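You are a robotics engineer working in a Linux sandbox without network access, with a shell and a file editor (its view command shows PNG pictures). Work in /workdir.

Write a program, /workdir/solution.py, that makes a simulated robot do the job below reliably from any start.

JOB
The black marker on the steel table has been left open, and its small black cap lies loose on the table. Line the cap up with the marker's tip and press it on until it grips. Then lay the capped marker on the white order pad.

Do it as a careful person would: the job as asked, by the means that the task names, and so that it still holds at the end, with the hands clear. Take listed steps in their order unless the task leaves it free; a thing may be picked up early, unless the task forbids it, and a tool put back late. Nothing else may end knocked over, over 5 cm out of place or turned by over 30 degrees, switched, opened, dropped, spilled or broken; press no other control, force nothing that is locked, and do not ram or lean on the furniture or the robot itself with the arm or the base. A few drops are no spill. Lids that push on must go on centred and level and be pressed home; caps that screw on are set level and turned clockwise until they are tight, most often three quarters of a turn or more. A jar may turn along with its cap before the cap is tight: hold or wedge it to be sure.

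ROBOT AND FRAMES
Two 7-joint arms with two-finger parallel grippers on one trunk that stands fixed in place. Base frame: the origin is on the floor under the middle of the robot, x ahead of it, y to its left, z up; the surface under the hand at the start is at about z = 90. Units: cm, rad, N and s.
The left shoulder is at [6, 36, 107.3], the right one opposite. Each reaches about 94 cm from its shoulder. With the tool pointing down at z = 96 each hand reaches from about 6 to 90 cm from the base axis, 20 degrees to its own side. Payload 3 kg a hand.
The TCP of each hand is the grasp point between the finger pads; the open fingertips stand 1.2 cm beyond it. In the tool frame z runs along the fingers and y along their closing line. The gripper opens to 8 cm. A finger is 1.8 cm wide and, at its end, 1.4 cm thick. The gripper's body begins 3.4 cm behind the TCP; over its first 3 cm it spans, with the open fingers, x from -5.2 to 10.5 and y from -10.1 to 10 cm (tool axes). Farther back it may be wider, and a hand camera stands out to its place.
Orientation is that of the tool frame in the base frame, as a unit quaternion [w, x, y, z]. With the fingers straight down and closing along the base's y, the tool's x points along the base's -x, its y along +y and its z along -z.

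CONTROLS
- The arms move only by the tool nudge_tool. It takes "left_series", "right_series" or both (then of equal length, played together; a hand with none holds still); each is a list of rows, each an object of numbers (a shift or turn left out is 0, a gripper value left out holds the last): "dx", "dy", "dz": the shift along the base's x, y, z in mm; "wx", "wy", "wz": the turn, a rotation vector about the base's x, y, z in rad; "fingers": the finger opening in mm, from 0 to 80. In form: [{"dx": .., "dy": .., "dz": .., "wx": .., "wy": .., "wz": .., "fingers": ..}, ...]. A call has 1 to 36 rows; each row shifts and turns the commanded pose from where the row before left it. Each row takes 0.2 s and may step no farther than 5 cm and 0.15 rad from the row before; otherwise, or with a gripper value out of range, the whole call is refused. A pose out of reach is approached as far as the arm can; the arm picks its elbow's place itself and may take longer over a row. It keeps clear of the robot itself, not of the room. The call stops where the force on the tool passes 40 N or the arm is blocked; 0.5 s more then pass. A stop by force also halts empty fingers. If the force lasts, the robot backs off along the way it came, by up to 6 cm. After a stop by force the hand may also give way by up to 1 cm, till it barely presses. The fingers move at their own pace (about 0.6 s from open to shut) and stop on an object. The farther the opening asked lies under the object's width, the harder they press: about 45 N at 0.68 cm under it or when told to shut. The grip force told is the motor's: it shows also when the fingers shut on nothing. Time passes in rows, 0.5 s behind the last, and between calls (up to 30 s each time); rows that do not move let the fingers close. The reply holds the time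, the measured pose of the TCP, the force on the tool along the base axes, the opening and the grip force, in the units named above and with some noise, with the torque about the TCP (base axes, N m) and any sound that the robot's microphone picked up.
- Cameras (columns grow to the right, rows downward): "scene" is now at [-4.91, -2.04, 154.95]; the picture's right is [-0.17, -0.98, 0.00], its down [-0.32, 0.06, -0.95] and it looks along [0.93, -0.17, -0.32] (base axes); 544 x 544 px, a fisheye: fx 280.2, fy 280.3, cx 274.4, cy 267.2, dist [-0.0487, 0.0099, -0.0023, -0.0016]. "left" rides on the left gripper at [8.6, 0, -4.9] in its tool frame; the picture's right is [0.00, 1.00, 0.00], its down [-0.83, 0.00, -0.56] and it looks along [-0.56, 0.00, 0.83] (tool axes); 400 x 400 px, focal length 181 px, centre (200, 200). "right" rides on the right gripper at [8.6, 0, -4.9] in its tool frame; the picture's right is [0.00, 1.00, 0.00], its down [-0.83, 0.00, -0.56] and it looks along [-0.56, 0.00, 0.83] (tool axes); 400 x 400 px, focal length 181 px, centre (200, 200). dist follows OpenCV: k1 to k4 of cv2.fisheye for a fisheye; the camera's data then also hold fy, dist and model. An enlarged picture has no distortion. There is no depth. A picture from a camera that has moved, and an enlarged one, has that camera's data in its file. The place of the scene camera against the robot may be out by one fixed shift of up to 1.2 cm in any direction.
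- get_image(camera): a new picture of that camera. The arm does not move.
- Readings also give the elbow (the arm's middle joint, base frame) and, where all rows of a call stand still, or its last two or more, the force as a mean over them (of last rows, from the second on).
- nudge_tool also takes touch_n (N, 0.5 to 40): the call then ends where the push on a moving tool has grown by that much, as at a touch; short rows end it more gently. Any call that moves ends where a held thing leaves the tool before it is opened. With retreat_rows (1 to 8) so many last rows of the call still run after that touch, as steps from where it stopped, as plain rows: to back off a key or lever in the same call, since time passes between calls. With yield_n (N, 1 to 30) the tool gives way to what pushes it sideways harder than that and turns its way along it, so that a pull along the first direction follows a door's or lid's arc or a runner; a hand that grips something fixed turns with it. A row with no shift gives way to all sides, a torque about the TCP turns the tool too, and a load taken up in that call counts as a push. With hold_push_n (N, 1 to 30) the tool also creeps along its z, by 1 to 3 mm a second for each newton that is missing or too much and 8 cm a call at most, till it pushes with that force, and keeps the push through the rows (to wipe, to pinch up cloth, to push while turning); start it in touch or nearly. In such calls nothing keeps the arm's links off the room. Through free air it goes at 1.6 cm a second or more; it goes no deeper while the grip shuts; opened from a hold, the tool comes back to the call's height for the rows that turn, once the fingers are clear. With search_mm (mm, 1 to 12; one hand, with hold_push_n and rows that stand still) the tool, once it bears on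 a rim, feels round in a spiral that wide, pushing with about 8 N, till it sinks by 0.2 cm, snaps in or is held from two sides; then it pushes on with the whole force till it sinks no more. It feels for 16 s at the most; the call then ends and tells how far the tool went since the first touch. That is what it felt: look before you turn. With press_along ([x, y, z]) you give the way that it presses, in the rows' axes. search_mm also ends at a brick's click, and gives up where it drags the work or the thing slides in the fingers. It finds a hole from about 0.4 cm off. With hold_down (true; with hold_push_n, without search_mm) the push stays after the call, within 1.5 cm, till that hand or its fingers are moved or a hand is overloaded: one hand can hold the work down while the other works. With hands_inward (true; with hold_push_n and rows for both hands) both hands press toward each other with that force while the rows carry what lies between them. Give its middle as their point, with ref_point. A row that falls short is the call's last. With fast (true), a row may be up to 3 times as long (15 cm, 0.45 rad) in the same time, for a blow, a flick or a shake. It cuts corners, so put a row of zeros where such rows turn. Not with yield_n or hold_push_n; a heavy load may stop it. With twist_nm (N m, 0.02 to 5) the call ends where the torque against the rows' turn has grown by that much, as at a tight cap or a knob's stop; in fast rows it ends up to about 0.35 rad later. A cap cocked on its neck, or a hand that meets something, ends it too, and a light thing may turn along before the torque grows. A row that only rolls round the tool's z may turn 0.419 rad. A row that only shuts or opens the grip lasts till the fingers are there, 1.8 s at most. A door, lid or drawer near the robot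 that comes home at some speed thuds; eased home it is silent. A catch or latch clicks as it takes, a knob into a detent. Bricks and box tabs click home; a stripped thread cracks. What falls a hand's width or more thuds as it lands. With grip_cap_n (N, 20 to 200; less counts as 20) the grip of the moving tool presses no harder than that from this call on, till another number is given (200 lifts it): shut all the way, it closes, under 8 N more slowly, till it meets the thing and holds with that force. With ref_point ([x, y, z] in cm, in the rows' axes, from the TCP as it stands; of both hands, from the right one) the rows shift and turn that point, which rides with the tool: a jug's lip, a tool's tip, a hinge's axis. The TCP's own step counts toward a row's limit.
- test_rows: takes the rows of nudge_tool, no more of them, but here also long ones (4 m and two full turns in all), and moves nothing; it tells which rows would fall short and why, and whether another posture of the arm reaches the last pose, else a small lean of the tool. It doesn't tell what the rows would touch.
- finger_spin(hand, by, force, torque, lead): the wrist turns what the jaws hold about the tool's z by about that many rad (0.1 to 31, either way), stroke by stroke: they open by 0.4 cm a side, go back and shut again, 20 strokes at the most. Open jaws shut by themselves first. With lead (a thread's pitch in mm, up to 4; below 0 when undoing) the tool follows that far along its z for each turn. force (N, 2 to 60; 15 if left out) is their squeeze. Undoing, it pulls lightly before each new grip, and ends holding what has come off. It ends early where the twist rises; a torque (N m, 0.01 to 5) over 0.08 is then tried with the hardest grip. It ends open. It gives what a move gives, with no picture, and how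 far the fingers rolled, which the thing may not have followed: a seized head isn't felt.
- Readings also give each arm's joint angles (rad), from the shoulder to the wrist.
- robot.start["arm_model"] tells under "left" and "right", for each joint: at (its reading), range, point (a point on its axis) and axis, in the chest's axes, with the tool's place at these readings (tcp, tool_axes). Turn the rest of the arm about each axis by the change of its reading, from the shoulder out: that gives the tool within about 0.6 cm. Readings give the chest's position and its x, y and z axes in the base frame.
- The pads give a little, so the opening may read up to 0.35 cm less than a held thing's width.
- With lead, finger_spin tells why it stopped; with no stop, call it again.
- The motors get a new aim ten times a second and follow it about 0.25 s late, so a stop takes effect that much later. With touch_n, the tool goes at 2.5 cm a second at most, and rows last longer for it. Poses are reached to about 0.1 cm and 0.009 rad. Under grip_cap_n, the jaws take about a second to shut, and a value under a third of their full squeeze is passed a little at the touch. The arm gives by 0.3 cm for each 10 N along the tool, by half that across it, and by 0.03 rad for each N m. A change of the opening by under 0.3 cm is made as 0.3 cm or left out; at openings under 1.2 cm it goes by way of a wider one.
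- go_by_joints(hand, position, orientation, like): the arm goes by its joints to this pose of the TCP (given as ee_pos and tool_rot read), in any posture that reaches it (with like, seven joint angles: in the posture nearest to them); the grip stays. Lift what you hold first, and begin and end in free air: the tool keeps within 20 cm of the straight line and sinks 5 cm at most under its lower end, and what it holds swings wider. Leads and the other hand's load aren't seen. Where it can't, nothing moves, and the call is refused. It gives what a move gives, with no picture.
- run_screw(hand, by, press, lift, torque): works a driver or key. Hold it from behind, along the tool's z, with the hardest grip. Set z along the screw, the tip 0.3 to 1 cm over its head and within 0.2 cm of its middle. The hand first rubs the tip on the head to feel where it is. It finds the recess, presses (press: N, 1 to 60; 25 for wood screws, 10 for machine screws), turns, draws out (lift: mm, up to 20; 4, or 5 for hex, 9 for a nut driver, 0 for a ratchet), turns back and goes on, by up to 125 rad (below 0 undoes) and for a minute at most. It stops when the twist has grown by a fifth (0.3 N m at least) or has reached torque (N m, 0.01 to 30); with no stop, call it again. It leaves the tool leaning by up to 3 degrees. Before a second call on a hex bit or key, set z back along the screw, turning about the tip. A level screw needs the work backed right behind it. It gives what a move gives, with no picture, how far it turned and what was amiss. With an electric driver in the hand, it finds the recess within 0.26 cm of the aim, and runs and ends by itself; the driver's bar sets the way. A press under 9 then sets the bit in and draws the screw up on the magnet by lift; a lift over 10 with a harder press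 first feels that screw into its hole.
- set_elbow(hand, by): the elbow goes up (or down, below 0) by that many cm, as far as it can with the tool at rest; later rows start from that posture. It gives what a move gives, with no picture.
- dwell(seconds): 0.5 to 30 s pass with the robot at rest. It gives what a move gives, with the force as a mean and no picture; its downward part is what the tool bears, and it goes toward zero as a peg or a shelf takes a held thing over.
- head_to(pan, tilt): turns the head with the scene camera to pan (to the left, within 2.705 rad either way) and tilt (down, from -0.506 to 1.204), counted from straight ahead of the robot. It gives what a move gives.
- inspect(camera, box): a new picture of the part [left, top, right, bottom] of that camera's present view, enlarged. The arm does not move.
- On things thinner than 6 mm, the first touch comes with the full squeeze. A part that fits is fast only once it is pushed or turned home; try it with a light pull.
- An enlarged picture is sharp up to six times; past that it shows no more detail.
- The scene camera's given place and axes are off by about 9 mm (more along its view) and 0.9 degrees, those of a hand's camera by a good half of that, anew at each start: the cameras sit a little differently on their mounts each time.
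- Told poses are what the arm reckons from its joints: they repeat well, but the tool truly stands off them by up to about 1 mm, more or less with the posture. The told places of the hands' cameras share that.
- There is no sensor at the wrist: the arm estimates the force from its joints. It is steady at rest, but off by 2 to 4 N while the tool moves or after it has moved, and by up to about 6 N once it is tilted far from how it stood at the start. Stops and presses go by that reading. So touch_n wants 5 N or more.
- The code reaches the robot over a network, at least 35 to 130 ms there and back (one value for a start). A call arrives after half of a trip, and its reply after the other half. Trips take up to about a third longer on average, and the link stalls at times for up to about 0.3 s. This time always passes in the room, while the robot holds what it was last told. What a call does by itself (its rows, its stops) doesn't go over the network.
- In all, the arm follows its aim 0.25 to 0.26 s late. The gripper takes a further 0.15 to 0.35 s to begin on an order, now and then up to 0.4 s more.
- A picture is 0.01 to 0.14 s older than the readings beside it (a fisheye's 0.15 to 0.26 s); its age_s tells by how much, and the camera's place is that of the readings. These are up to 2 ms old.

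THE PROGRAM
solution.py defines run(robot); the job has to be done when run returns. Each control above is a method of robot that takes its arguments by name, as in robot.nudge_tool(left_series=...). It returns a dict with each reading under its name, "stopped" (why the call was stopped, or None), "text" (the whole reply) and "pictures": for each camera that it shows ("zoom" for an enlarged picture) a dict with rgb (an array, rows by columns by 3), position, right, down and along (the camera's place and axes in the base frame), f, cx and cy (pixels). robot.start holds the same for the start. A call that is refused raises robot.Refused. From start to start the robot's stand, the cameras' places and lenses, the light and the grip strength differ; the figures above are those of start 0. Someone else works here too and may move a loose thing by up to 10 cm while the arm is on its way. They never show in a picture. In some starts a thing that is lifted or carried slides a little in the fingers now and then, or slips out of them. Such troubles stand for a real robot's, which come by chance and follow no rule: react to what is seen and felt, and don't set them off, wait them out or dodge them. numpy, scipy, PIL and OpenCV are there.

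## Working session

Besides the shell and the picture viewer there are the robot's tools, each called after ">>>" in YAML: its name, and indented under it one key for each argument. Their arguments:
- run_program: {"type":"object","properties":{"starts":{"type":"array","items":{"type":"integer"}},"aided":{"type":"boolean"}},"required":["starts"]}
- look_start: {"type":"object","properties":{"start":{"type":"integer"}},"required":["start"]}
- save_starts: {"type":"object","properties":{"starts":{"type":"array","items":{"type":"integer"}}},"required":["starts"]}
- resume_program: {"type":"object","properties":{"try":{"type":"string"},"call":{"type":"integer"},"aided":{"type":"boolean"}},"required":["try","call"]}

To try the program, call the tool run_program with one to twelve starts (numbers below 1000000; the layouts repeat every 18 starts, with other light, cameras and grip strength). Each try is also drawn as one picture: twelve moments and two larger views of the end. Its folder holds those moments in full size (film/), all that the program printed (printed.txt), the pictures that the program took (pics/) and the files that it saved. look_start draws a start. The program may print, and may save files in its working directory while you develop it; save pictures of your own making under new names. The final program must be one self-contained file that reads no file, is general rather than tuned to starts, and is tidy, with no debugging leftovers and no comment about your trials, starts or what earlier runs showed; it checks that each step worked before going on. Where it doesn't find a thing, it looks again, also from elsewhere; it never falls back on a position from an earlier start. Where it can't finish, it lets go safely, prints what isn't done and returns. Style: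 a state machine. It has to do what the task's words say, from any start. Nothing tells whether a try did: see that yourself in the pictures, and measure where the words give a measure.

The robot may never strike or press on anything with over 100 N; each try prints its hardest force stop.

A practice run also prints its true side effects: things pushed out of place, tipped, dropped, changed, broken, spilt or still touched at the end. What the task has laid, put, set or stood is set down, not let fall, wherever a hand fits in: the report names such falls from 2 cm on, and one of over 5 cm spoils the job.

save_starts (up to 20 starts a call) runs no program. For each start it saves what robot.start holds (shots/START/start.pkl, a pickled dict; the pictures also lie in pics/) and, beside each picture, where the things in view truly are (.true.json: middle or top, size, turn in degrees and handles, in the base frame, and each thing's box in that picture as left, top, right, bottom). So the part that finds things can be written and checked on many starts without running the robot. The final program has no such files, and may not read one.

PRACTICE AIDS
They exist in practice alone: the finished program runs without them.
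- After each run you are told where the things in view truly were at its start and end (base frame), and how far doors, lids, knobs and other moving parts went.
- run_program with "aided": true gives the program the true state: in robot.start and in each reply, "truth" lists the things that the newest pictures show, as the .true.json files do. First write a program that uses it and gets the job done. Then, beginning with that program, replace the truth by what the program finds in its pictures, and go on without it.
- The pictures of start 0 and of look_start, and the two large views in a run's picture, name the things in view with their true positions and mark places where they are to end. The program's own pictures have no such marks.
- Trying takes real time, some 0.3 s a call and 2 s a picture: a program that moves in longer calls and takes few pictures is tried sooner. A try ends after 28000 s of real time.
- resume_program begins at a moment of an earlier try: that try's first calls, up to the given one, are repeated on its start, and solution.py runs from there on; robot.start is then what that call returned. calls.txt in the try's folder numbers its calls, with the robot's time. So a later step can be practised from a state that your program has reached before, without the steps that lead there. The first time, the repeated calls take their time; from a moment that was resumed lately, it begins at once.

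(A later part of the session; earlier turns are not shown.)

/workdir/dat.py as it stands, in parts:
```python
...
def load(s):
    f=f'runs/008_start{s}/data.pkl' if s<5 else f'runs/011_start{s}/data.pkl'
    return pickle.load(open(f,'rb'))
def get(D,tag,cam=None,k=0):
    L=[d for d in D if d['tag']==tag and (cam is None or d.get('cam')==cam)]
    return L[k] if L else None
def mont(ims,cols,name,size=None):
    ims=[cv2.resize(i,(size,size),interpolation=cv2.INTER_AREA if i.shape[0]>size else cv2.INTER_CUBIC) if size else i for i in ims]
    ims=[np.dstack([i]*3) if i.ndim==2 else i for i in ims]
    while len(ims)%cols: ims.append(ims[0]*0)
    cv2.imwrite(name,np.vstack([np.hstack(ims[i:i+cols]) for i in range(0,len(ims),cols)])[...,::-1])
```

```bash
cd /workdir; cat src/c_find.py src/d_room.py; cat dev.py dat.py
```

```text
def bar(z_from, z_to, radius):
    return [(z_from, radius), (z_to, radius)]


# The marker's origin is the shoulder on which the cap seats; the cap's origin is the middle of its mouth.
BARREL = [(-10.08, 0.57)] + bar(-9.78, -8.1, 0.72) + bar(-8.1, -1.57, 0.748) + bar(-1.57, 0, 0.72)
BARREL_RINGS = [BARREL[0], (-8.1, 0.748), (-1.57, 0.748)]
NECK_LENGTH, TIP_LENGTH = 1.8, 3.4
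NIB = [(NECK_LENGTH, 0.32), (2.6, 0.18), (3.2, 0.165), (TIP_LENGTH, 0.04)]
MARKER = Turned(BARREL + bar(0, NECK_LENGTH, 0.555) + NIB, BARREL_RINGS + [(0, 0.72), (NECK_LENGTH, 0.555)])
CAP = Turned([(-4.35, 0.59)] + bar(-3.95, 0, 0.81), [(-4.35, 0.59), (0, 0.81), (0, 0.6)])
CAPPED = Turned(BARREL + bar(0, 3.95, 0.81) + [(4.35, 0.59)], BARREL_RINGS + [(0, 0.81), (4.35, 0.59)])


def finger_edges(opening):
    """The borders of the two dark finger pads in the tool frame."""
    lines = []
    for side in (1, -1):
        def at(x, y, z):
            return x, side * (opening / 2 + y), z
        lines += [(at(0.717, 0.945, -0.6), at(0.717, 0.945, 0.5), side * Y, 1),
                  (at(0.717, 0.2, 0.92), at(0.717, 0.75, 0.92), Z, 1),
                  (at(0.7, 0.83, -0.597), at(-0.7, 0.775, -0.681), side * Y, 1),
                  (at(-0.85, 0.2, -0.681), at(-0.85, 0.65, -0.681), -Z, 1),
                  (at(0.717, 0.2, -0.597), at(0.717, 0.7, -0.597), Z, 0)]
    return Lines(lines, 0.08)


# ---------------------------------------------------------------------------------------------
# Finding things
# ---------------------------------------------------------------------------------------------
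Found = namedtuple('Found', 'shape placed share')


def best_shift(sightings, shifts, slack, blockers=()):
    """The shift under which the sightings' outlines have the most support, and that support."""
    support = sum(sighting.view.support(outline, sighting.placed, shifts, slack)
                  for sighting, outline in zip(sightings, outlines_of(sightings, blockers)))
    return support.max(), shifts[support.argmax()]


def leading(guesses, count):
    """The guesses with the highest scores; the score stands first in each."""
    return sorted(guesses, key=lambda guess: -guess[0])[:count]


def camera_error(views, openings, tool):
    """How the fingers must be moved to lie where the pictures show them, and how well they then fit."""
    camera = views[0].camera
    sightings = [Sighting(view, finger_edges(opening), tool) for view, opening in zip(views, openings)]
    across = span(-1.4, 1.4, 0.07)
    sight = aimed((0, 0, 0), tool[:3, 3] - camera[:3, 3], camera[:3, 0])
    guesses = [best_shift(sightings, moved(sight, grid(across, across, [depth])), 0.06)
               for depth in span(-1.7, 1.7, 0.12)]
    results = []
    for _, shift in leading(guesses, 3):
        def error(numbers):
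            return camera @ motion(numbers) @ inverse(camera) @ pose(shift)
        numbers, shares = fit(lambda n: [s._replace(placed=error(n) @ tool) for s in sightings],
                              [0.4] * 3 + [0.004] * 3, (0.15, 0.08, 0.05, 0.04))
        results.append((shares.mean(), error(numbers)))
    return leading(results, 1)[0]


def lying(shape, middle, heading):
    return aimed(middle, level(heading), Z) @ pose(-shape.middle * Z)


def standing(shape, middle):
    return aimed(middle, -Z, X) @ pose(-shape.middle * Z)


def enclosure(sighting, blockers):
    """How completely the part stands out dark from the ground, all round; None if too little of it shows."""
    view, shape, placed = sighting
    outline = outlines_of([sighting], blockers)[0]
    outline = Outline(*(part[outline.darker != 0] for part in outline))
    if len(outline.points) < 1.3 * len(shape.sides):
        return None
    pixels, normals = view.trace(outline, placed)
    width = max(1.5, 0.06 * view.pixels_per_cm(placed[:3, 3]))
    profile = sampled(view.grey, pixels[:, None] + (normals * outline.darker[:, None])[:, None]
                      * width * span(-3, 3, 0.5)[:, None])
    sharp = np.abs(np.diff(profile[:, 3:10], 2)).max(1) > (0.25 + 0.25 * view.noise) * width / 1.5
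    good = sharp & (profile[:, 6:10].max(1) - profile[:, 2:7].min(1) > 3 + 3 * view.noise) \
        & (profile[:, 8:].mean(1) > profile[:, :5].min(1))
    z = outline.points[:, 2]
    side = np.cross(outline.points, moved(inverse(placed), view.eye))[:, 2] > 0
    at_end = np.isclose(z, shape.z[0]) | np.isclose(z, shape.z[-1])
    stretch = np.where(at_end, -1 - (z > shape.middle), 2 * ((z - shape.z[0]) // 2.25) + side)
    worst = sorted(good[stretch == k].mean() for k in np.unique(stretch) if (stretch == k).sum() >= 4)[:3]
    return (good.mean() + np.mean(worst)) / 2


def settle(views, shape, placed, blockers=(), height_spread=0.5):
    """Fits a resting part to the pictures, starting from a pose that is nearly right."""
    middle = moved(placed, shape.middle * Z)
    slack = [0.012 * max(np.linalg.norm(view.eye - middle) - 12, 2) for view in views]
    pixel = np.mean([1 / view.pixels_per_cm(middle) for view in views])

    def at(numbers):
        tilt = motion([0, 0, 0, numbers[3], numbers[4], 0])
        return pose(numbers[:3]) @ placed @ pose(shape.middle * Z) @ tilt @ pose(-shape.middle * Z)

    def sightings_at(numbers):
        return [Sighting(view, shape, pose(view.camera[:3, :2] @ offset) @ at(numbers))
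                for view, offset in zip(views, numbers[5:].reshape(-1, 2))]

    tilts = [0.01, 0.01] if abs(placed[2, 2]) > 0.9 else [0.2, 0.1 / shape.length]
    numbers, _ = fit(sightings_at, [1, 1, height_spread] + tilts + list(np.repeat(slack, 2)),
                     (0.3 + 2 * pixel, 0.2 + pixel, 0.1 + pixel, 0.06, 0.04), blockers)
    shares = [share for share in (enclosure(s, blockers) for s in sightings_at(numbers)) if share is not None]
    return Found(shape, at(numbers), sum(shares) / max(len(shares), (len(shares) + len(views)) / 2 - 0.4, 1))


def find_near(views, shape, poses, radius, blockers=(), height_spread=0.5):
    """The best fit of a resting part within radius of any of the given poses."""
    def shifted(placed, shifts, slack):
        support, shift = best_shift([Sighting(view, shape, placed) for view in views], shifts, slack, blockers)
        return support, pose(shift) @ placed

    slack = max(0.1, radius / 12)
    around = grid(span(-radius, radius, slack), span(-radius, radius, slack), [0])
    results = []
    for _, placed in leading([shifted(placed, around, slack) for placed in poses], 2):
        results.append(settle(views, shape, placed, blockers, height_spread))
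        placed = results[-1].placed
        lengthwise = span(-3, 3, 0.04)[:, None] * placed[:3, 2] * [1, 1, 0]
        results.append(settle(views, shape, shifted(placed, lengthwise, 0.04)[1], blockers, height_spread))
    return max(results, key=lambda found: found.share)


class Plan:
    """A grid of cells on the table, seen from above."""

    def __init__(self, low, high, step):
        self.step = step
        self.xs, self.ys = np.arange(low[0], high[0], step), np.arange(low[1], high[1], step)
        self.shape = len(self.xs), len(self.ys)

    def points(self, height):
        return grid(self.xs, self.ys, [height]).reshape(*self.shape, 3)

    def picture(self, view, height):
        """The view laid flat on the plane at this height, and where it shows that plane."""
        pixels = view.project(self.points(height))
        sigma = 0.35 * self.step * view.pixels_per_cm(view.eye + view.camera[:3, 2] * (view.eye[2] - height))
        return sampled(blurred(view.rgb, max(sigma, 0.3)), pixels), view.shows(pixels)

    def strip_mean(self, image, heading, length, width):
        reach = int(np.hypot(length, width) / 2 / self.step) + 1
        offsets = grid(*[np.arange(-reach, reach + 1) * self.step] * 2, [0]) @ turn(heading * Z)[:3, :2]
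        kernel = np.clip((np.array([length, width]) / 2 - np.abs(offsets)) / self.step + 0.5, 0, 1).prod(1)
        return cv2.filter2D(image, -1, (kernel / kernel.sum()).reshape(2 * reach + 1, -1))

    def beside(self, image, offset):
        return ndimage.shift(image, -np.round(offset[:2] / self.step), order=0, mode='nearest')

    def peaks(self, score, apart, count):
        """The cells of the highest local maxima."""
        is_peak = (score == ndimage.maximum_filter(score, int(2 * apart / self.step) + 1)) & (score > 0)
        return [tuple(cell) for cell in sorted(np.argwhere(is_peak), key=lambda c: -score[tuple(c)])[:count]]


def dark_bars(views, plan, height, length, count):
    """Middles and headings of the most distinct dark bars of about this length at this height."""
    headings = np.arange(24) * np.pi / 24
    scores = np.zeros((len(views), len(headings), *plan.shape), np.float32)
    for view, score in zip(views, scores):
        rgb, shown = plan.picture(view, height)
        light = np.log(rgb.max(2) + 10)
        for k, heading in enumerate(headings):
            along, across = level(heading), level(heading + np.pi / 2)
            piece = plan.strip_mean(light, heading, length / 4, 0.9)
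            inside = np.where(shown, piece, np.inf)
            contrast = np.minimum(plan.beside(piece, 1.7 * across), plan.beside(piece, -1.7 * across)) - inside
            pieces = [plan.beside(contrast, t * length * along) for t in (-0.27, 0, 0.27)]
            ends = [plan.beside(piece, side * (0.8 * length + 0.5) * along) - inside for side in (1, -1)]
            score[k] = np.sqrt(np.clip(np.min(pieces + (ends if length < 6 else []), axis=0), 0, 0.6))
    return [(plan.points(height)[cell], headings[scores.sum(0)[:, cell[0], cell[1]].argmax()])
            for cell in plan.peaks(blurred(scores.max(1).sum(0), 1), length / 6 + 1, count)]


def middle_of(found):
    return moved(found.placed, found.shape.middle * Z)


def find_marker(views, plan, table, shapes, blockers=()):
    """The marker lying anywhere in the plan, as the best fitting of the shapes; None if it isn't seen."""
    results = [find_near(views, shape, [lying(shape, middle, heading + flip + offset) for offset in (-0.06, 0, 0.06)],
                         2.0, blockers)
               for middle, heading in dark_bars(views, plan, table + 0.9, MARKER.length, 3)
               for shape in shapes for flip in (0, np.pi)]
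    return max((found for found in results if found.share > 0.6), key=lambda found: found.share, default=None)


def find_cap(views, plan, table, marker, blockers=()):
    """The cap standing or lying anywhere in the plan, apart from the marker; None if it isn't seen."""
    blockers = list(blockers) + ([(marker.shape, marker.placed)] if marker else [])
    results = [find_near(views, CAP, [standing(CAP, middle)], 1.5, blockers)
               for middle, _ in dark_bars(views, plan, table + 2.3, CAP.length, 5)]
    results += [find_near(views, CAP, [lying(CAP, middle, heading + flip + offset) for offset in (-0.25, 0, 0.25)],
                          1.2, blockers)
                for middle, heading in dark_bars(views, plan, table + 1.0, CAP.length, 4) for flip in (0, np.pi)]
    if marker:
        results = [found for found in results
                   if not marker.shape.contains(moved(inverse(marker.placed), middle_of(found)), 0.5)]
    return max((found for found in results if found.share > 0.6), key=lambda found: found.share, default=None)


def stereo_points(views):
    """Points on the edges in the first view; the others come in pairs taken to either side of it."""
    first = views[0]
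    details = [np.arctan((blurred(view.grey, 0.5) - blurred(view.grey, 2.5)) / 6) for view in views]
    pixels = grid(np.arange(first.size[1]), np.arange(first.size[0]))[:, ::-1].reshape(*first.size[::-1], 2)
    rays = np.dstack([(pixels - first.centre) / first.focal, np.ones(first.grey.shape)]) @ first.camera[:3, :3].T
    nearness = np.linspace(0.002, 1 / 14, 160)
    costs = np.zeros((len(nearness), *first.grey.shape), np.float32)
    for cost, near in zip(costs, nearness):
        misfits = []
        for view, detail in zip(views[1:], details[1:]):
            places = view.project(first.eye + rays / near).astype(np.float32)
            seen = cv2.remap(detail, places, None, cv2.INTER_LINEAR, borderValue=9)
            misfits.append(blurred(np.minimum((seen - details[0]) ** 2, 1), 1.8))
        for one, other in zip(misfits[::2], misfits[1::2]):
            cost += 0.4 * np.minimum(one, other) + 0.05 * (one + other)
    best = costs.argmin(0)
    lowest = costs.min(0)
    rival = np.where(np.abs(np.arange(len(nearness))[:, None, None] - best) > 6, costs, np.inf).min(0)
    texture = blurred(details[0] ** 2, 1.8)
    sure = (lowest < 0.4 * rival) & (lowest < 0.3 * texture) & (np.abs(details[0]) > 0.12 + 0.1 * first.noise)
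    sure &= first.shows(pixels, 6) & (best > 0) & (best < len(nearness) - 1)
    before, after = (np.take_along_axis(costs, np.clip(best + k, 0, len(costs) - 1)[None], 0)[0] for k in (-1, 1))
    exact = best + 0.5 * (before - after) / np.maximum(before - 2 * lowest + after, 1e-9)
    points = first.eye + rays[sure] / np.interp(exact[sure], np.arange(len(nearness)), nearness)[:, None]
    return points[[len(near) >= 12 for near in cKDTree(points).query_ball_point(points, 1.0)]]


from dat import *
import glob
np.set_printoptions(precision=2,suppress=True,linewidth=200)
for f in sorted(glob.glob('/workdir/src/[a-d]_*.py')): exec(compile(open(f).read(),f,'exec'))
def tool(r,h):
    q=r[h+'_tool_rot'];return pose(r[h+'_ee_pos'],Rotation.from_quat([*q[1:],q[0]]).as_matrix())
def told(p): return pose(p['position'],np.column_stack([p['right'],p['down'],p['along']]))
def draw(sightings,blockers=(),gamma=0.7,k=2):
    ims={}
    for s,o in zip(sightings,outlines_of(sightings,blockers)):
        im=ims.setdefault(id(s.view),cv2.resize((255*(s.view.rgb/255.)**gamma).astype('uint8'),None,fx=k,fy=k,interpolation=cv2.INTER_CUBIC))
        if len(o.points):
            for u,dk in zip(s.view.trace(o,s.placed)[0],o.darker): cv2.circle(im,tuple(np.round((u+.5)*k-.5).astype(int)),1,(0,255,0) if dk else (255,255,0),-1)
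    return list(ims.values())
import pickle,glob,numpy as np,cv2
def load(s):
    f=f'runs/008_start{s}/data.pkl' if s<5 else f'runs/011_start{s}/data.pkl'
    return pickle.load(open(f,'rb'))
def get(D,tag,cam=None,k=0):
    L=[d for d in D if d['tag']==tag and (cam is None or d.get('cam')==cam)]
    return L[k] if L else None
def mont(ims,cols,name,size=None):
    ims=[cv2.resize(i,(size,size),interpolation=cv2.INTER_AREA if i.shape[0]>size else cv2.INTER_CUBIC) if size else i for i in ims]
    ims=[np.dstack([i]*3) if i.ndim==2 else i for i in ims]
    while len(ims)%cols: ims.append(ims[0]*0)
    cv2.imwrite(name,np.vstack([np.hstack(ims[i:i+cols]) for i in range(0,len(ims),cols)])[...,::-1])
```

```bash
cd /workdir; cat base.py meas.py collect.py; cat kin.py; cat t_find2.py t_st.py t_cal.py
```

```text
import numpy as np
from scipy.spatial.transform import Rotation as Rot
np.set_printoptions(precision=2,suppress=True,linewidth=200)
def q2R(q): return Rot.from_quat([q[1],q[2],q[3],q[0]]).as_matrix()
def frame(z,x):
    z=np.array(z,float);z/=np.linalg.norm(z);x=np.array(x,float);x-=z*(x@z);x/=np.linalg.norm(x);return np.c_[x,np.cross(z,x),z]
def down(yaw): return frame([0,0,-1],[-np.cos(yaw),-np.sin(yaw),0])
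def proj(p,X):
    d=np.asarray(X,float)-p['position']
    x,y,z=d@p['right'],d@p['down'],d@p['along']
    if 'dist' in p:
        r=np.hypot(x,y);t=np.arctan2(r,z);k=p['dist'];td=t*(1+k[0]*t**2+k[1]*t**4+k[2]*t**6+k[3]*t**8)
        return np.array([p['cx']+p['f']*td*x/r,p['cy']+p['fy']*td*y/r])
    return np.array([p['cx']+p['f']*x/z,p['cy']+p['f']*y/z])
class B:
    def __init__(s,robot): s.robot=robot;s.r=robot.start;s.view={};s.cmd={}
    def pose(s,h): return np.array(s.r[h+'_ee_pos']),q2R(s.r[h+'_tool_rot'])
    def rows(s,h,pos,R,step=30,n=None,dry=False):
        p0,R0=s.cmd.get(h) or s.pose(h)
        R=R0 if R is None else R
        w=Rot.from_matrix(R@R0.T).as_rotvec()
        d=(np.array(pos)-p0)*10
        n=n or int(max(1,np.ceil(np.linalg.norm(d)/step),np.ceil(np.linalg.norm(w)/0.12)))
        D=np.diff(np.round(np.outer(np.arange(n+1)/n,d),1),axis=0);W=np.diff(np.round(np.outer(np.arange(n+1)/n,w),3),axis=0)
        if not dry: s.cmd[h]=(p0+D.sum(0)/10,R)
        return [dict(dx=d[0],dy=d[1],dz=d[2],wx=w[0],wy=w[1],wz=w[2]) for d,w in zip(D,W)]
    def log(s,h,tag=''):
        r=s.r;print(tag,r['t'],h,r[h+'_ee_pos'],'F',r[h+'_contact_force'],'gap',r[h+'_finger_gap'],r[h+'_grip_force'],'stop:',r['stopped'],{k:v for k,v in r.items() if 'sound' in k or 'heard' in k})
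    def move(s,h,pos,R=None,fingers=None,step=30,**kw):
        rows=s.rows(h,pos,R,step)
        if fingers is not None: rows[0]['fingers']=fingers
        s.r=s.robot.nudge_tool(**{h+'_series':rows},**kw);s.log(h,'move')
        if s.r['stopped']: s.cmd={}
    def grip(s,h,f,**kw):
        s.r=s.robot.nudge_tool(**{h+'_series':[dict(fingers=f),{},{}]},**kw);s.log(h,'grip')
    def img(s,cam):
        r=s.robot.get_image(camera=cam);s.last=r;s.view[cam]=r['pictures'][cam];return s.view[cam]
    def zoom(s,cam,X,half):
        p=s.img(cam)
        u=np.clip(proj(p,X),half,p['rgb'].shape[0]-half)
        r=s.robot.inspect(camera=cam,box=[int(u[0]-half),int(u[1]-half),int(u[0]+half),int(u[1]+half)])
        s.last=r
        return r['pictures']['zoom']
    def truth(s,name):
        t=s.last['truth']
        if isinstance(t,dict): t=t['things']
        for x in t:
            if x['name']==name: return x
    def show(s):
        for n in ('marker','marker cap'):
            t=s.truth(n); print('  TRUTH',n,t and (t['centre'],t['yaw'],t['tilt'],t['foot_top_z']))
import pickle
def run(robot):
    try: job(robot)
    except Exception as e:
        import traceback;print('EXC',traceback.format_exc()[-300:])
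    pickle.dump(DATA,open('data.pkl','wb'))
DATA=[]
def job(robot):
    b=B(robot);T={}
    log0=b.log
    def log(h,tag):
        if b.r['stopped'] or b.r.get('heard'): log0(h,tag)
    b.log=log
    def keep(tag,cam,r):
        p=list(r['pictures'].values())[0]
        tr={t['name']:t for t in r['truth'] if 'size' in t};T.update(tr)
        DATA.append(dict(tag=tag,cam=cam,pic=p,truth=tr,r={k:v for k,v in b.r.items() if k not in('pictures','truth','text','arm_model')}))
    def full(tag,cam): keep(tag,cam,robot.get_image(camera=cam))
    def box(tag,cam,bx): keep(tag,cam,robot.inspect(camera=cam,box=[int(v) for v in bx]))
    def both(pl,pr,Rl=None,Rr=None):
        n=max(len(b.rows('left',pl,Rl,dry=True)),len(b.rows('right',pr,Rr,dry=True)))
        b.r=robot.nudge_tool(left_series=b.rows('left',pl,Rl,n=n)+[{}],right_series=b.rows('right',pr,Rr,n=n)+[{}])
    b.r=robot.head_to(pan=0,tilt=0.7)
    pl,pr=b.pose('left')[0],b.pose('right')[0]
    both([pl[0],pl[1],120],[pr[0],pr[1],120])
    for o in ((0,0),(4,0),(0,4),(-4,0),(0,-4)):
        both([63+o[0],14+o[1],125],[63+o[0],-16+o[1],125],down(0),down(0))
        for h in ('left','right'): box('stereo',h,[50,10,350,310])
        if o==(0,0):
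            for h in ('left','right'): box('fingerL',h,[20,230,160,370]);box('fingerR',h,[240,230,380,370])
    if abs(T['marker']['centre'][1]+14.5)>1 or robot.start['left_ee_pos'][0]<0: return
    both([55,35,125],[63,-16,125])
    tilt=Rot.from_rotvec([0,np.radians(34.2),0]).as_matrix()
    def over(X,yaw,h):
        R=Rot.from_rotvec([0,0,yaw]).as_matrix()@tilt@down(0)
        b.move('right',X+[0,0,h]-R@[8.6,0,-4.9],R,fingers=80)
    over(np.array(T['marker']['centre']),0.2,24);full('top','right');robot.dwell(seconds=3);full('top','right')
    m=np.array(T['marker']['centre']);yaw=np.radians(T['marker']['yaw']+90);d=np.array([np.cos(yaw),np.sin(yaw),0])
    for s in (-5.5,-2,2,4.5):
        over(m+s*d,yaw,21);box('tile','right',[167,167,233,233])
    b.move('right',b.pose('right')[0]+[-6,0,6])
    cap=np.array(T['marker cap']['centre'])
    b.move('right',[cap[0],cap[1],100],down(0),fingers=40);b.move('right',[cap[0],cap[1],93.3]);b.grip('right',0)
    box('capheld','right',[150,200,250,300]);box('capheld','right',[150,250,250,350])
    b.move('right',[cap[0],cap[1],110]);b.move('right',[55,-16,114])
    b.move('left',[55,12,114],frame([0,-1,0],[-1,0,0]))
    b.move('left',[57.8,-5,112.8])
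    box('capside','left',[167,167,233,233]);full('capsideF','left');full('hands','scene');box('hands','scene',[180,60,400,280])
    b.move('left',[55,20,116]);b.move('left',[55,35,125],down(0))
    b.move('right',[58,-25,104]);b.move('right',[58,-28,96]);b.grip('right',30);b.move('right',[58,-28,104])
    for lat in (0,5,7,9):
        full('bot','scene');c=np.array(T['frosted bottle']['centre'])
        b.move('right',[c[0]-14,c[1]-lat,104],fingers=30);b.move('right',[c[0]-14,c[1]-lat,93.5])
        for gap in np.arange(6,0.9,-0.5):
            b.move('right',[c[0]-5.15-gap,c[1]-lat,93.5],step=3);full('bot','scene');n=np.array(T['frosted bottle']['centre'])
            if np.linalg.norm(n-c)>0.25: break
        print('lat',lat,'gap',gap,'rel',n-b.pose('right')[0],'moved',n-c)
        b.move('right',[c[0]-14,c[1]-lat,93.5])
import pickle
def run(robot):
    try: job(robot)
    except Exception as e:
        import traceback;print('EXC',traceback.format_exc()[-300:])
    pickle.dump(DATA,open('data.pkl','wb'))
    print('\n'*2000)
DATA=[]
def job(robot):
    b=B(robot);T={}
    log0=b.log
    def log(h,tag):
        if b.r['stopped'] or b.r.get('heard') or tag=='grip': log0(h,tag)
    b.log=log
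    def keep(tag,cam,r):
        p=list(r['pictures'].values())[0]
        tr={t['name']:t for t in r['truth'] if 'size' in t}
        for n in ('marker','marker cap','order pad','frosted bottle'):
            if n in tr:
                t=tr[n];T[n]=t
        DATA.append(dict(tag=tag,cam=cam,pic=p,truth=tr,r={k:v for k,v in b.r.items() if k not in('pictures','truth','text','arm_model')}))
        s=''
        for n,h in (('marker','right'),('marker cap','left'),('order pad',None)):
            if n in tr:
                t=tr[n];s+=f" | {n[-3:]} {t['centre']} {t['yaw']} {t['tilt']}"
                if h and b.r[h+'_grip_force']>10:
                    P,R=b.pose(h);s+=f" in {R.T@(t['centre']-P)}"
        print(b.r['t'],tag,s)
        return p
    def full(tag,cam): b.view[cam]=keep(tag,cam,robot.get_image(camera=cam))
    def box(tag,cam,bx): return keep(tag,cam,robot.inspect(camera=cam,box=[int(v) for v in bx]))
    def zoom(tag,cam,X,half):
        if cam=='scene': p=b.view['scene']
        else:
            P,R=b.pose(cam);p=dict(position=P+R@[8.6,0,-4.9],right=R[:,1],down=R@[-.827,0,-.562],along=R@[-.562,0,.827],f=181,cx=200,cy=200)
        u=np.clip(proj(p,X),half,(544 if cam=='scene' else 400)-half)
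        return box(tag,cam,[u[0]-half,u[1]-half,u[0]+half,u[1]+half])
    def both(pl,pr,Rl=None,Rr=None):
        n=max(len(b.rows('left',pl,Rl,dry=True)),len(b.rows('right',pr,Rr,dry=True)))
        b.r=robot.nudge_tool(left_series=b.rows('left',pl,Rl,n=n),right_series=b.rows('right',pr,Rr,n=n))
    b.r=robot.head_to(pan=0,tilt=0.7)
    pl,pr=b.pose('left')[0],b.pose('right')[0]
    both([pl[0],pl[1],120],[pr[0],pr[1],120])
    both([63,14,125],[63,-16,125],down(0),down(0))
    full('scene0','scene')
    for h in ('left','right'):
        full('surveyF',h);box('survey',h,[70,40,330,300] )
        box('fingerL',h,[20,230,160,370]);box('fingerR',h,[240,230,380,370])
    m=np.array(T['marker']['centre'])
    both([m[0]-13,m[1]+4,110],[48,-38,120])
    b.move('left',[m[0]-10,m[1]+3.5,103],fingers=40)
    full('capF','left')
    for k in range(3):
        cap=np.array(T['marker cap']['centre'])
        b.move('left',[cap[0]-1,cap[1],99],fingers=40)
        zoom('capnear','left',cap,80)
        if np.linalg.norm(cap-T['marker cap']['centre'])<0.3: break
    b.move('left',[cap[0],cap[1],93.3],step=15,touch_n=8)
    zoom('capin','left',cap,70)
    if np.linalg.norm(cap-T['marker cap']['centre'])>0.3:
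        print('CAP MOVED');cap=np.array(T['marker cap']['centre'])
        b.move('left',b.pose('left')[0]+[0,0,6]);b.move('left',[cap[0],cap[1],99]);b.move('left',[cap[0],cap[1],93.3],step=15,touch_n=8)
    b.grip('left',0)
    b.move('left',[cap[0],cap[1],99])
    zoom('capheld','left',b.pose('left')[0]-[0,0,1],55)
    b.move('left',[m[0]-11,m[1]+25,104])
    def mk():
        m=T['marker'];yaw=np.radians(m['yaw']+90);d=np.array([np.cos(yaw),np.sin(yaw),0]);return np.array(m['centre']),yaw,d
    m,yaw,d=mk()
    b.move('right',m-10*d+[0,0,22],down(yaw),fingers=40)
    zoom('markfar','right',m,80)
    for k in range(3):
        m,yaw,d=mk();g=m-(2.5 if m[0]-T.get('order pad')['centre'][0]<5 else 5.5)*d;gg=np.linalg.norm(g-m)
        b.move('right',[g[0],g[1],99],down(yaw))
        zoom('marknear','right',m-1.5*d,110)
        if np.linalg.norm(m-mk()[0])>0.3: continue
        b.move('right',[g[0],g[1],91.4],down(yaw),step=15,touch_n=8)
        full('markin','right')
        if np.linalg.norm(m-mk()[0])<0.3: break
        b.move('right',[g[0],g[1],99])
    b.grip('right',0)
    b.move('right',[g[0],g[1],98])
    full('markheld','right')
    a,e=np.radians(90),np.radians(25)
    d=np.array([np.cos(a)*np.cos(e),np.sin(a)*np.cos(e),np.sin(e)])
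    up=np.array([0,0,1.])-d*d[2];up/=np.linalg.norm(up);side=np.cross(up,d);M=np.array([d,up,side])
    bot=np.array(T['order pad']['centre'])*0+T.get('frosted bottle',{'centre':[75.9,0,0]})['centre']
    tip=np.array([bot[0]-16,bot[1]-6,102.])
    b.move('right',[tip[0],g[1]-2,99])
    b.move('right',tip-(6.65+gg)*d+0.65*up,frame(-up,-d))
    b.move('left',tip+12*d+[0,0,2],frame(-d,side))
    b.move('left',tip+4.5*d);b.move('left',tip+4.5*d)
    zoom('preL','left',tip-0.5*d,66);zoom('preR','right',tip-1*d,45);zoom('preS','scene',tip-2*d,45)
    if min(b.r['left_finger_gap'],b.r['right_finger_gap'])<1: print('LOST');both([63,14,125],[63,-16,125],down(0),down(0));box('survey','left',[70,40,330,300]);box('survey','right',[70,40,330,300]);return
    v=M@(np.array(T['marker cap']['centre'])-T['marker']['centre']);print('rel',v)
    p=b.cmd['left'][0]-v[1]*up-v[2]*side
    F0=np.array(b.r['right_contact_force'])@d
    b.move('left',p-(v[0]-7.8)*d,step=4)
    zoom('midL','left',tip-0.5*d,66);zoom('midR','right',tip-1*d,45);zoom('midS','scene',tip-2*d,45)
    ok=False
    for o in [(0,0)]+[(r*np.cos(t),r*np.sin(t)) for r,n in ((.09,6),(.18,12),(.27,18)) for t in np.arange(n)*2*np.pi/n]:
        q=p+o[0]*up+o[1]*side
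        b.move('left',q-(v[0]-7.7)*d,step=4);pre=b.pose('left')[0]-b.pose('right')[0];b.move('left',q-(v[0]-6.8)*d,step=3)
        F=np.array(b.r['right_contact_force'])@d-F0;print('poke',np.array(o),round(F,1));DATA.append(dict(tag='poke',F=F,pre=pre,post=b.pose('left')[0]-b.pose('right')[0],r=b.r))
        if F>-2.5: ok=True;break
        b.move('left',q-(v[0]-7.7)*d,step=4)
    if not ok: return
    b.move('left',q-(v[0]-3.9)*d,step=3);log0('right','pressed')
    b.move('left',q-(v[0]-5.4)*d,step=3);log0('right','eased')
    b.grip('left',45)
    b.move('left',b.pose('left')[0]+5*d)
    zoom('doneS','scene',tip-2*d,45);zoom('doneL','left',tip-0.5*d,66)
    b.move('left',[45,25,112]);b.move('left',[45,32,120],down(0))
    pad=np.array(T['order pad']['centre'])
    b.move('right',[tip[0]-2,tip[1]-4,101],down(0))
    b.move('right',[pad[0]-9,pad[1],102]);full('padF','right');pad=np.array(T['order pad']['centre'])
    b.move('right',[pad[0]-gg-1,pad[1],97]);full('padF2','right');pad=np.array(T['order pad']['centre'])
    b.move('right',[pad[0]-gg-1,pad[1],96]);b.move('right',[pad[0]-gg-1,pad[1],92.5],step=5,touch_n=5)
    b.grip('right',35);b.move('right',b.pose('right')[0]+[0,0,4]);b.move('right',b.pose('right')[0]+[-6,0,14])
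    zoom('end','right',pad,80)
import numpy as np, pickle
from scipy.spatial.transform import Rotation as Rot
def q2R(q): return Rot.from_quat([q[1],q[2],q[3],q[0]]).as_matrix()
class Arm:
    def __init__(s,m):
        s.at=np.array(m['at']);s.rng=np.array(m['range']);s.pt=np.array(m['point'])+[0,0,107.3];s.ax=np.array(m['axis']);s.ax/=np.linalg.norm(s.ax,axis=1)[:,None]
        s.tcp=np.array(m['tcp'])+[0,0,107.3];s.R=np.array(m['tool_axes']).T
    def fk(s,q):
        R=np.eye(3);t=np.zeros(3);P=[];A=[]
        for i in range(7):
            P.append(R@s.pt[i]+t);A.append(R@s.ax[i])
            r=Rot.from_rotvec(s.ax[i]*(q[i]-s.at[i])).as_matrix()
            t=R@(s.pt[i]-r@s.pt[i])+t;R=R@r
        return R@s.tcp+t,R@s.R,np.array(P),np.array(A)
    def ik(s,q,p,R,n=40):
        q=np.array(q,float)
        p0,R0,_,_=s.fk(q);w=Rot.from_matrix(R@R0.T).as_rotvec()
        for k in range(n+15):
            a=min(1,(k+1)/n)
            pt=p0+a*(p-p0);Rt=Rot.from_rotvec(a*w).as_matrix()@R0
            for _ in range(2):
                x,Rx,P,A=s.fk(q)
                J=np.vstack([np.cross(A,x-P).T/30,A.T]);e=np.r_[(pt-x)/30,Rot.from_matrix(Rt@Rx.T).as_rotvec()]
                q=np.clip(q+J.T@np.linalg.solve(J@J.T+1e-3*np.eye(6),e),s.rng[:,0],s.rng[:,1])
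        x,Rx,P,A=s.fk(q)
        return q,np.linalg.norm(x-p),Rot.from_matrix(R@Rx.T).magnitude(),P
def frame(z,x):
    z=np.array(z,float);z/=np.linalg.norm(z);x=np.array(x,float);x-=z*(x@z);x/=np.linalg.norm(x);return np.c_[x,np.cross(z,x),z]
if __name__=='__main__':
    np.set_printoptions(precision=2,suppress=True,linewidth=200)
    for i in range(0,18,3):
        s=pickle.load(open(f'shots/{i}/start.pkl','rb'))
        for h in ('left','right'):
            p=s['pictures'][h];R=q2R(s[h+'_tool_rot'])
            print(i,h,R.T@(p['position']-s[h+'_ee_pos']),R.T@p['along']*100,R.T@p['right']*100,p['f'],p['cx'],p['cy'])
        p=s['pictures']['scene'];print('   ',p['f'],p['cx'],p['cy'])
    s=pickle.load(open('shots/0/start.pkl','rb'))
    L=Arm(s['arm_model']['left']);Rr=Arm(s['arm_model']['right'])
    for az in (90,60,45,120):
      for el in (0,25,45):
        a,e=np.radians(az),np.radians(el)
        d=np.array([np.cos(a)*np.cos(e),np.sin(a)*np.cos(e),np.sin(e)])
        up=np.array([0,0,1.])-d*d[2];up/=np.linalg.norm(up)
        tip=np.array([59,-8,104.])
        q,ep,er,P=Rr.ik(Rr.at,tip-8*d,frame(-up,-d));print(az,el,'R',q,round(ep,2),round(er,2),P[3],P[5])
        for name,x in (('up',up),('down',-up),('near',np.cross(up,d)),('far',-np.cross(up,d))):
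            q,ep,er,P=L.ik(L.at,tip+2*d,frame(-d,x));print('      L',name,q,round(ep,2),round(er,2),P[3],P[5])
from dev import *
import time,dev
CAL=pickle.load(open('cal.pkl','rb'))
_fn=dev.find_near;ALL=[]
def hook(*a,**k):
    f=_fn(*a,**k);ALL.append(f);return f
dev.find_near=hook
def fingers(T,g): return (Boxes([[(-.9,.9),sorted((s*g/2,s*(g/2+1.4))),(-1,1)] for s in (1,-1)]+[[(-1,1),sorted((s*(g/2+.7),s*(g/2+2.7))),(-3.4,-.7)] for s in (1,-1)]),T)
for s in range(1,17):
    D=load(s);out=str(s)
    for tag,h in (('markfar','right'),('marknear','right'),('capnear','left')):
        d=get(D,tag,k=-1);T=tool(d['r'],h);V=[View(d['pic'],T@CAL[s,h])];bl=[fingers(T,4)]
        c=np.array(d['truth']['marker' if h=='right' else 'marker cap']['centre']);plan=Plan(c-12,c+12,.25);ALL.clear()
        f=find_marker(V,plan,90,[MARKER,CAPPED],bl) if h=='right' else find_cap(V,plan,90,None,bl)
        out+=f" | {f and middle_of(f)-c} "+' '.join(f"{x.share:.2f}{'C' if x.shape is CAPPED else 'S' if x.placed[2,2]<-.9 else ''}" for x in sorted(ALL,key=lambda x:-x.share)[:4])
    print(out)
from dev import *
import time
ims=[];OUT={}
for s in (6,7,5,12):
    D=pickle.load(open(f'runs/012_start{s}/data.pkl','rb'));P=[];VV={}
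    for h in ('left','right'):
        ds=[get(D,t,h) for t in ('fingerL','fingerR')];T=tool(ds[0]['r'],h)
        share,E=camera_error([View(d['pic'],told(d['pic'])) for d in ds],[8,8],T);M=inverse(T)@inverse(E)@told(ds[0]['pic'])
        V=[View(d['pic'],tool(d['r'],h)@M) for d in [get(D,'stereo',h,k) for k in (0,1,3,2,4)]];t0=time.time()
        P.append(stereo_points(V));print(s,h,len(P[-1]),round(time.time()-t0,1),[v.eye.round(1).tolist() for v in V[1:2]]);VV[h]=V
    OUT[s]=(P,VV)
    P=np.vstack(P);P=P[(P[:,2]>85)&(P[:,2]<125)];P=P[np.argsort(P[:,2])]
    im=np.zeros((560,800,3),'uint8');col=cv2.applyColorMap(np.clip((P[:,2]-87)*10,0,255).astype('uint8'),cv2.COLORMAP_TURBO)[:,0,::-1]
    for p,c in zip(P,col): cv2.circle(im,(int((50-p[1])*8),int((110-p[0])*8)),1,c.tolist(),-1)
    for n,t in get(D,'stereo','right')['truth'].items():
        if n=='frosted bottle': cv2.circle(im,(int((50-t['centre'][1])*8),int((110-t['centre'][0])*8)),41,(255,255,255),1)
    ims.append(im)
mont(ims,2,'/tmp/a.png')
pickle.dump({s:o[0] for s,o in OUT.items()},open('cloud.pkl','wb'))
from dev import *
import time
CAL={}
for s in range(1,17):
    D=load(s)
    for h in ('left','right'):
        ds=[get(D,t,h) for t in ('fingerL','fingerR')];T=tool(ds[0]['r'],h);t0=time.time()
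        share,E=camera_error([View(d['pic'],told(d['pic'])) for d in ds],[8,8],T)
        M=inverse(T)@inverse(E)@told(ds[0]['pic']);CAL[s,h]=M
        out=f'{s} {h[0]} {share:.2f} {M[:3,3]-[8.6,0,-4.9]}'
        for tag in (('capnear','capin') if h=='left' else ('markfar','marknear','markin')):
            d=get(D,tag,k=-1)
            if d is None: continue
            v=View(d['pic'],tool(d['r'],h)@M)
            if h=='left':
                c=np.r_[d['truth']['marker cap']['centre'][:2],92.17];f=find_near([v],CAP,[standing(CAP,c+[.7,-.5,0])],1.5)
            else:
                t=d['truth']['marker'];c=np.r_[t['centre'][:2],90.75];y=np.radians(t['yaw']%180-90);f=find_near([v],MARKER,[lying(MARKER,c+[.7,-.5,0],y+a) for a in (-.1,.04,.2)],1.5)
            out+=f' | {f.share:.2f} {moved(f.placed,f.shape.middle*Z)-c}'
        print(out,round(time.time()-t0,1))
pickle.dump(CAL,open('cal.pkl','wb'))
```

View /workdir/start0/pics/000_scene.png

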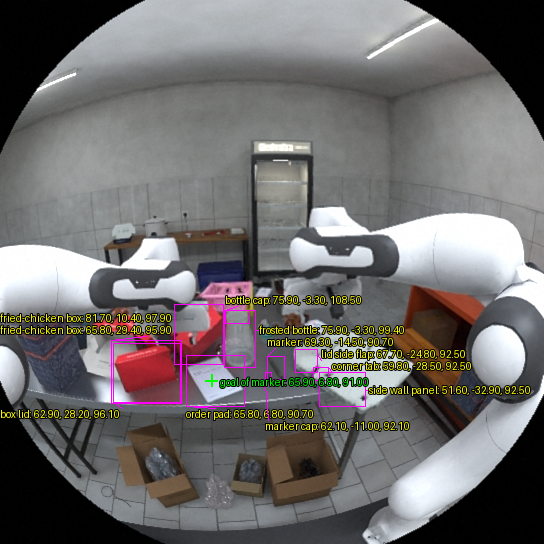

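```bash
cd /workdir; cat > t_show.py <<'E'
from dev import *
ims=[]
for s in (6,7):
    D=pickle.load(open(f'runs/012_start{s}/data.pkl','rb'))
    for h in ('left','right'): ims.append(np.asarray(get(D,'stereo',h)['pic']['rgb'])[...,:3])
C=pickle.load(open('cloud.pkl','rb'))
for s in (6,7):
    P=np.vstack(C[s]);P=P[(P[:,2]>85)&(P[:,2]<125)];P=P[np.argsort(P[:,2])]
    im=np.zeros((400,800,3),'uint8');col=cv2.applyColorMap(np.clip((P[:,2]-87)*10,0,255).astype('uint8'),cv2.COLORMAP_TURBO)[:,0,::-1]
    for p,c in zip(P,col): cv2.circle(im,(int((50-p[1])*8),int((98-p[0])*8)),1,c.tolist(),-1)
    ims+= [im[:,:400],im[:,400:]]
mont(ims,4,'/tmp/a.png')
E
python t_show.py; cat shots/0/pics/000_scene.true.json 2>/dev/null | head -c 1500; ls shots/0 shots/0/pics
```

```text
{"time_s": 0.0, "things": [{"name": "marker", "centre": [69.3, -14.5, 90.7], "size": [1.5, 1.5, 13.3], "yaw": -78.0, "tilt": 90, "foot_top_z": [89.8, 91.6], "box": [267, 356, 284, 379]}, {"name": "order pad", "centre": [65.8, 6.8, 90.7], "size": [12.2, 19.6, 1.5], "yaw": -66.0, "tilt": 0, "foot_top_z": [90.0, 91.5], "box": [186, 355, 244, 406]}, {"name": "box lid", "centre": [62.9, 28.2, 96.1], "handles": [[62.5, 28.0, 90.0]], "moves": "turns", "axis": [0.39, -0.92, 0.0], "pivot": [59.7, 37.0, 102.3], "now": 98.4, "shut_open": [98.0, 0.0], "box": [113, 343, 180, 402]}, {"name": "fried-chicken box", "centre": [65.8, 29.4, 95.9], "size": [19.6, 12.3, 6.3], "yaw": -67.0, "tilt": 85, "foot_top_z": [89.5, 102.3], "box": [111, 340, 181, 403]}, {"name": "bottle cap", "centre": [75.9, -3.3, 108.5], "size": [7.4, 7.4, 1.3], "yaw": -70.0, "tilt": 0, "foot_top_z": [107.8, 109.1], "box": [225, 310, 249, 323]}, {"name": "corner tab", "centre": [59.8, -28.5, 92.5], "handles": [[58.8, -26.1, 92.5]], "moves": "turns", "axis":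 [0.8, 0.6, 0.0], "pivot": [58.4, -32.6, 92.5], "now": 0.0, "shut_open": [89.0, 0.0], "box": [313, 367, 328, 380]}, {"name": "corner tab", "centre": [60.0, -28.5, 92.5], "handles": [[59.1, -26.0, 92.5]], "moves": "turns", "axis": [0.8, 0.59, 0.0], "pivot": [58.7, -32.5, 92.5], "now": -0.0, "shut_open": [89.0, 0.0]}, {"name": "side wall panel", "centre": [51.8, -32.8, 92.5], "handles": [[50.5, -30.2, 92.5]], "moves": "turns", "axis": [0.89, 0.45, 0.0], "pivot": [47.5, -38shots/0:
pics
start.pkl

shots/0/pics:
000_left.json
000_left.png
000_left.true.json
000_right.json
000_right.png
000_right.true.json
000_scene.json
000_scene.png
000_scene.true.json
```

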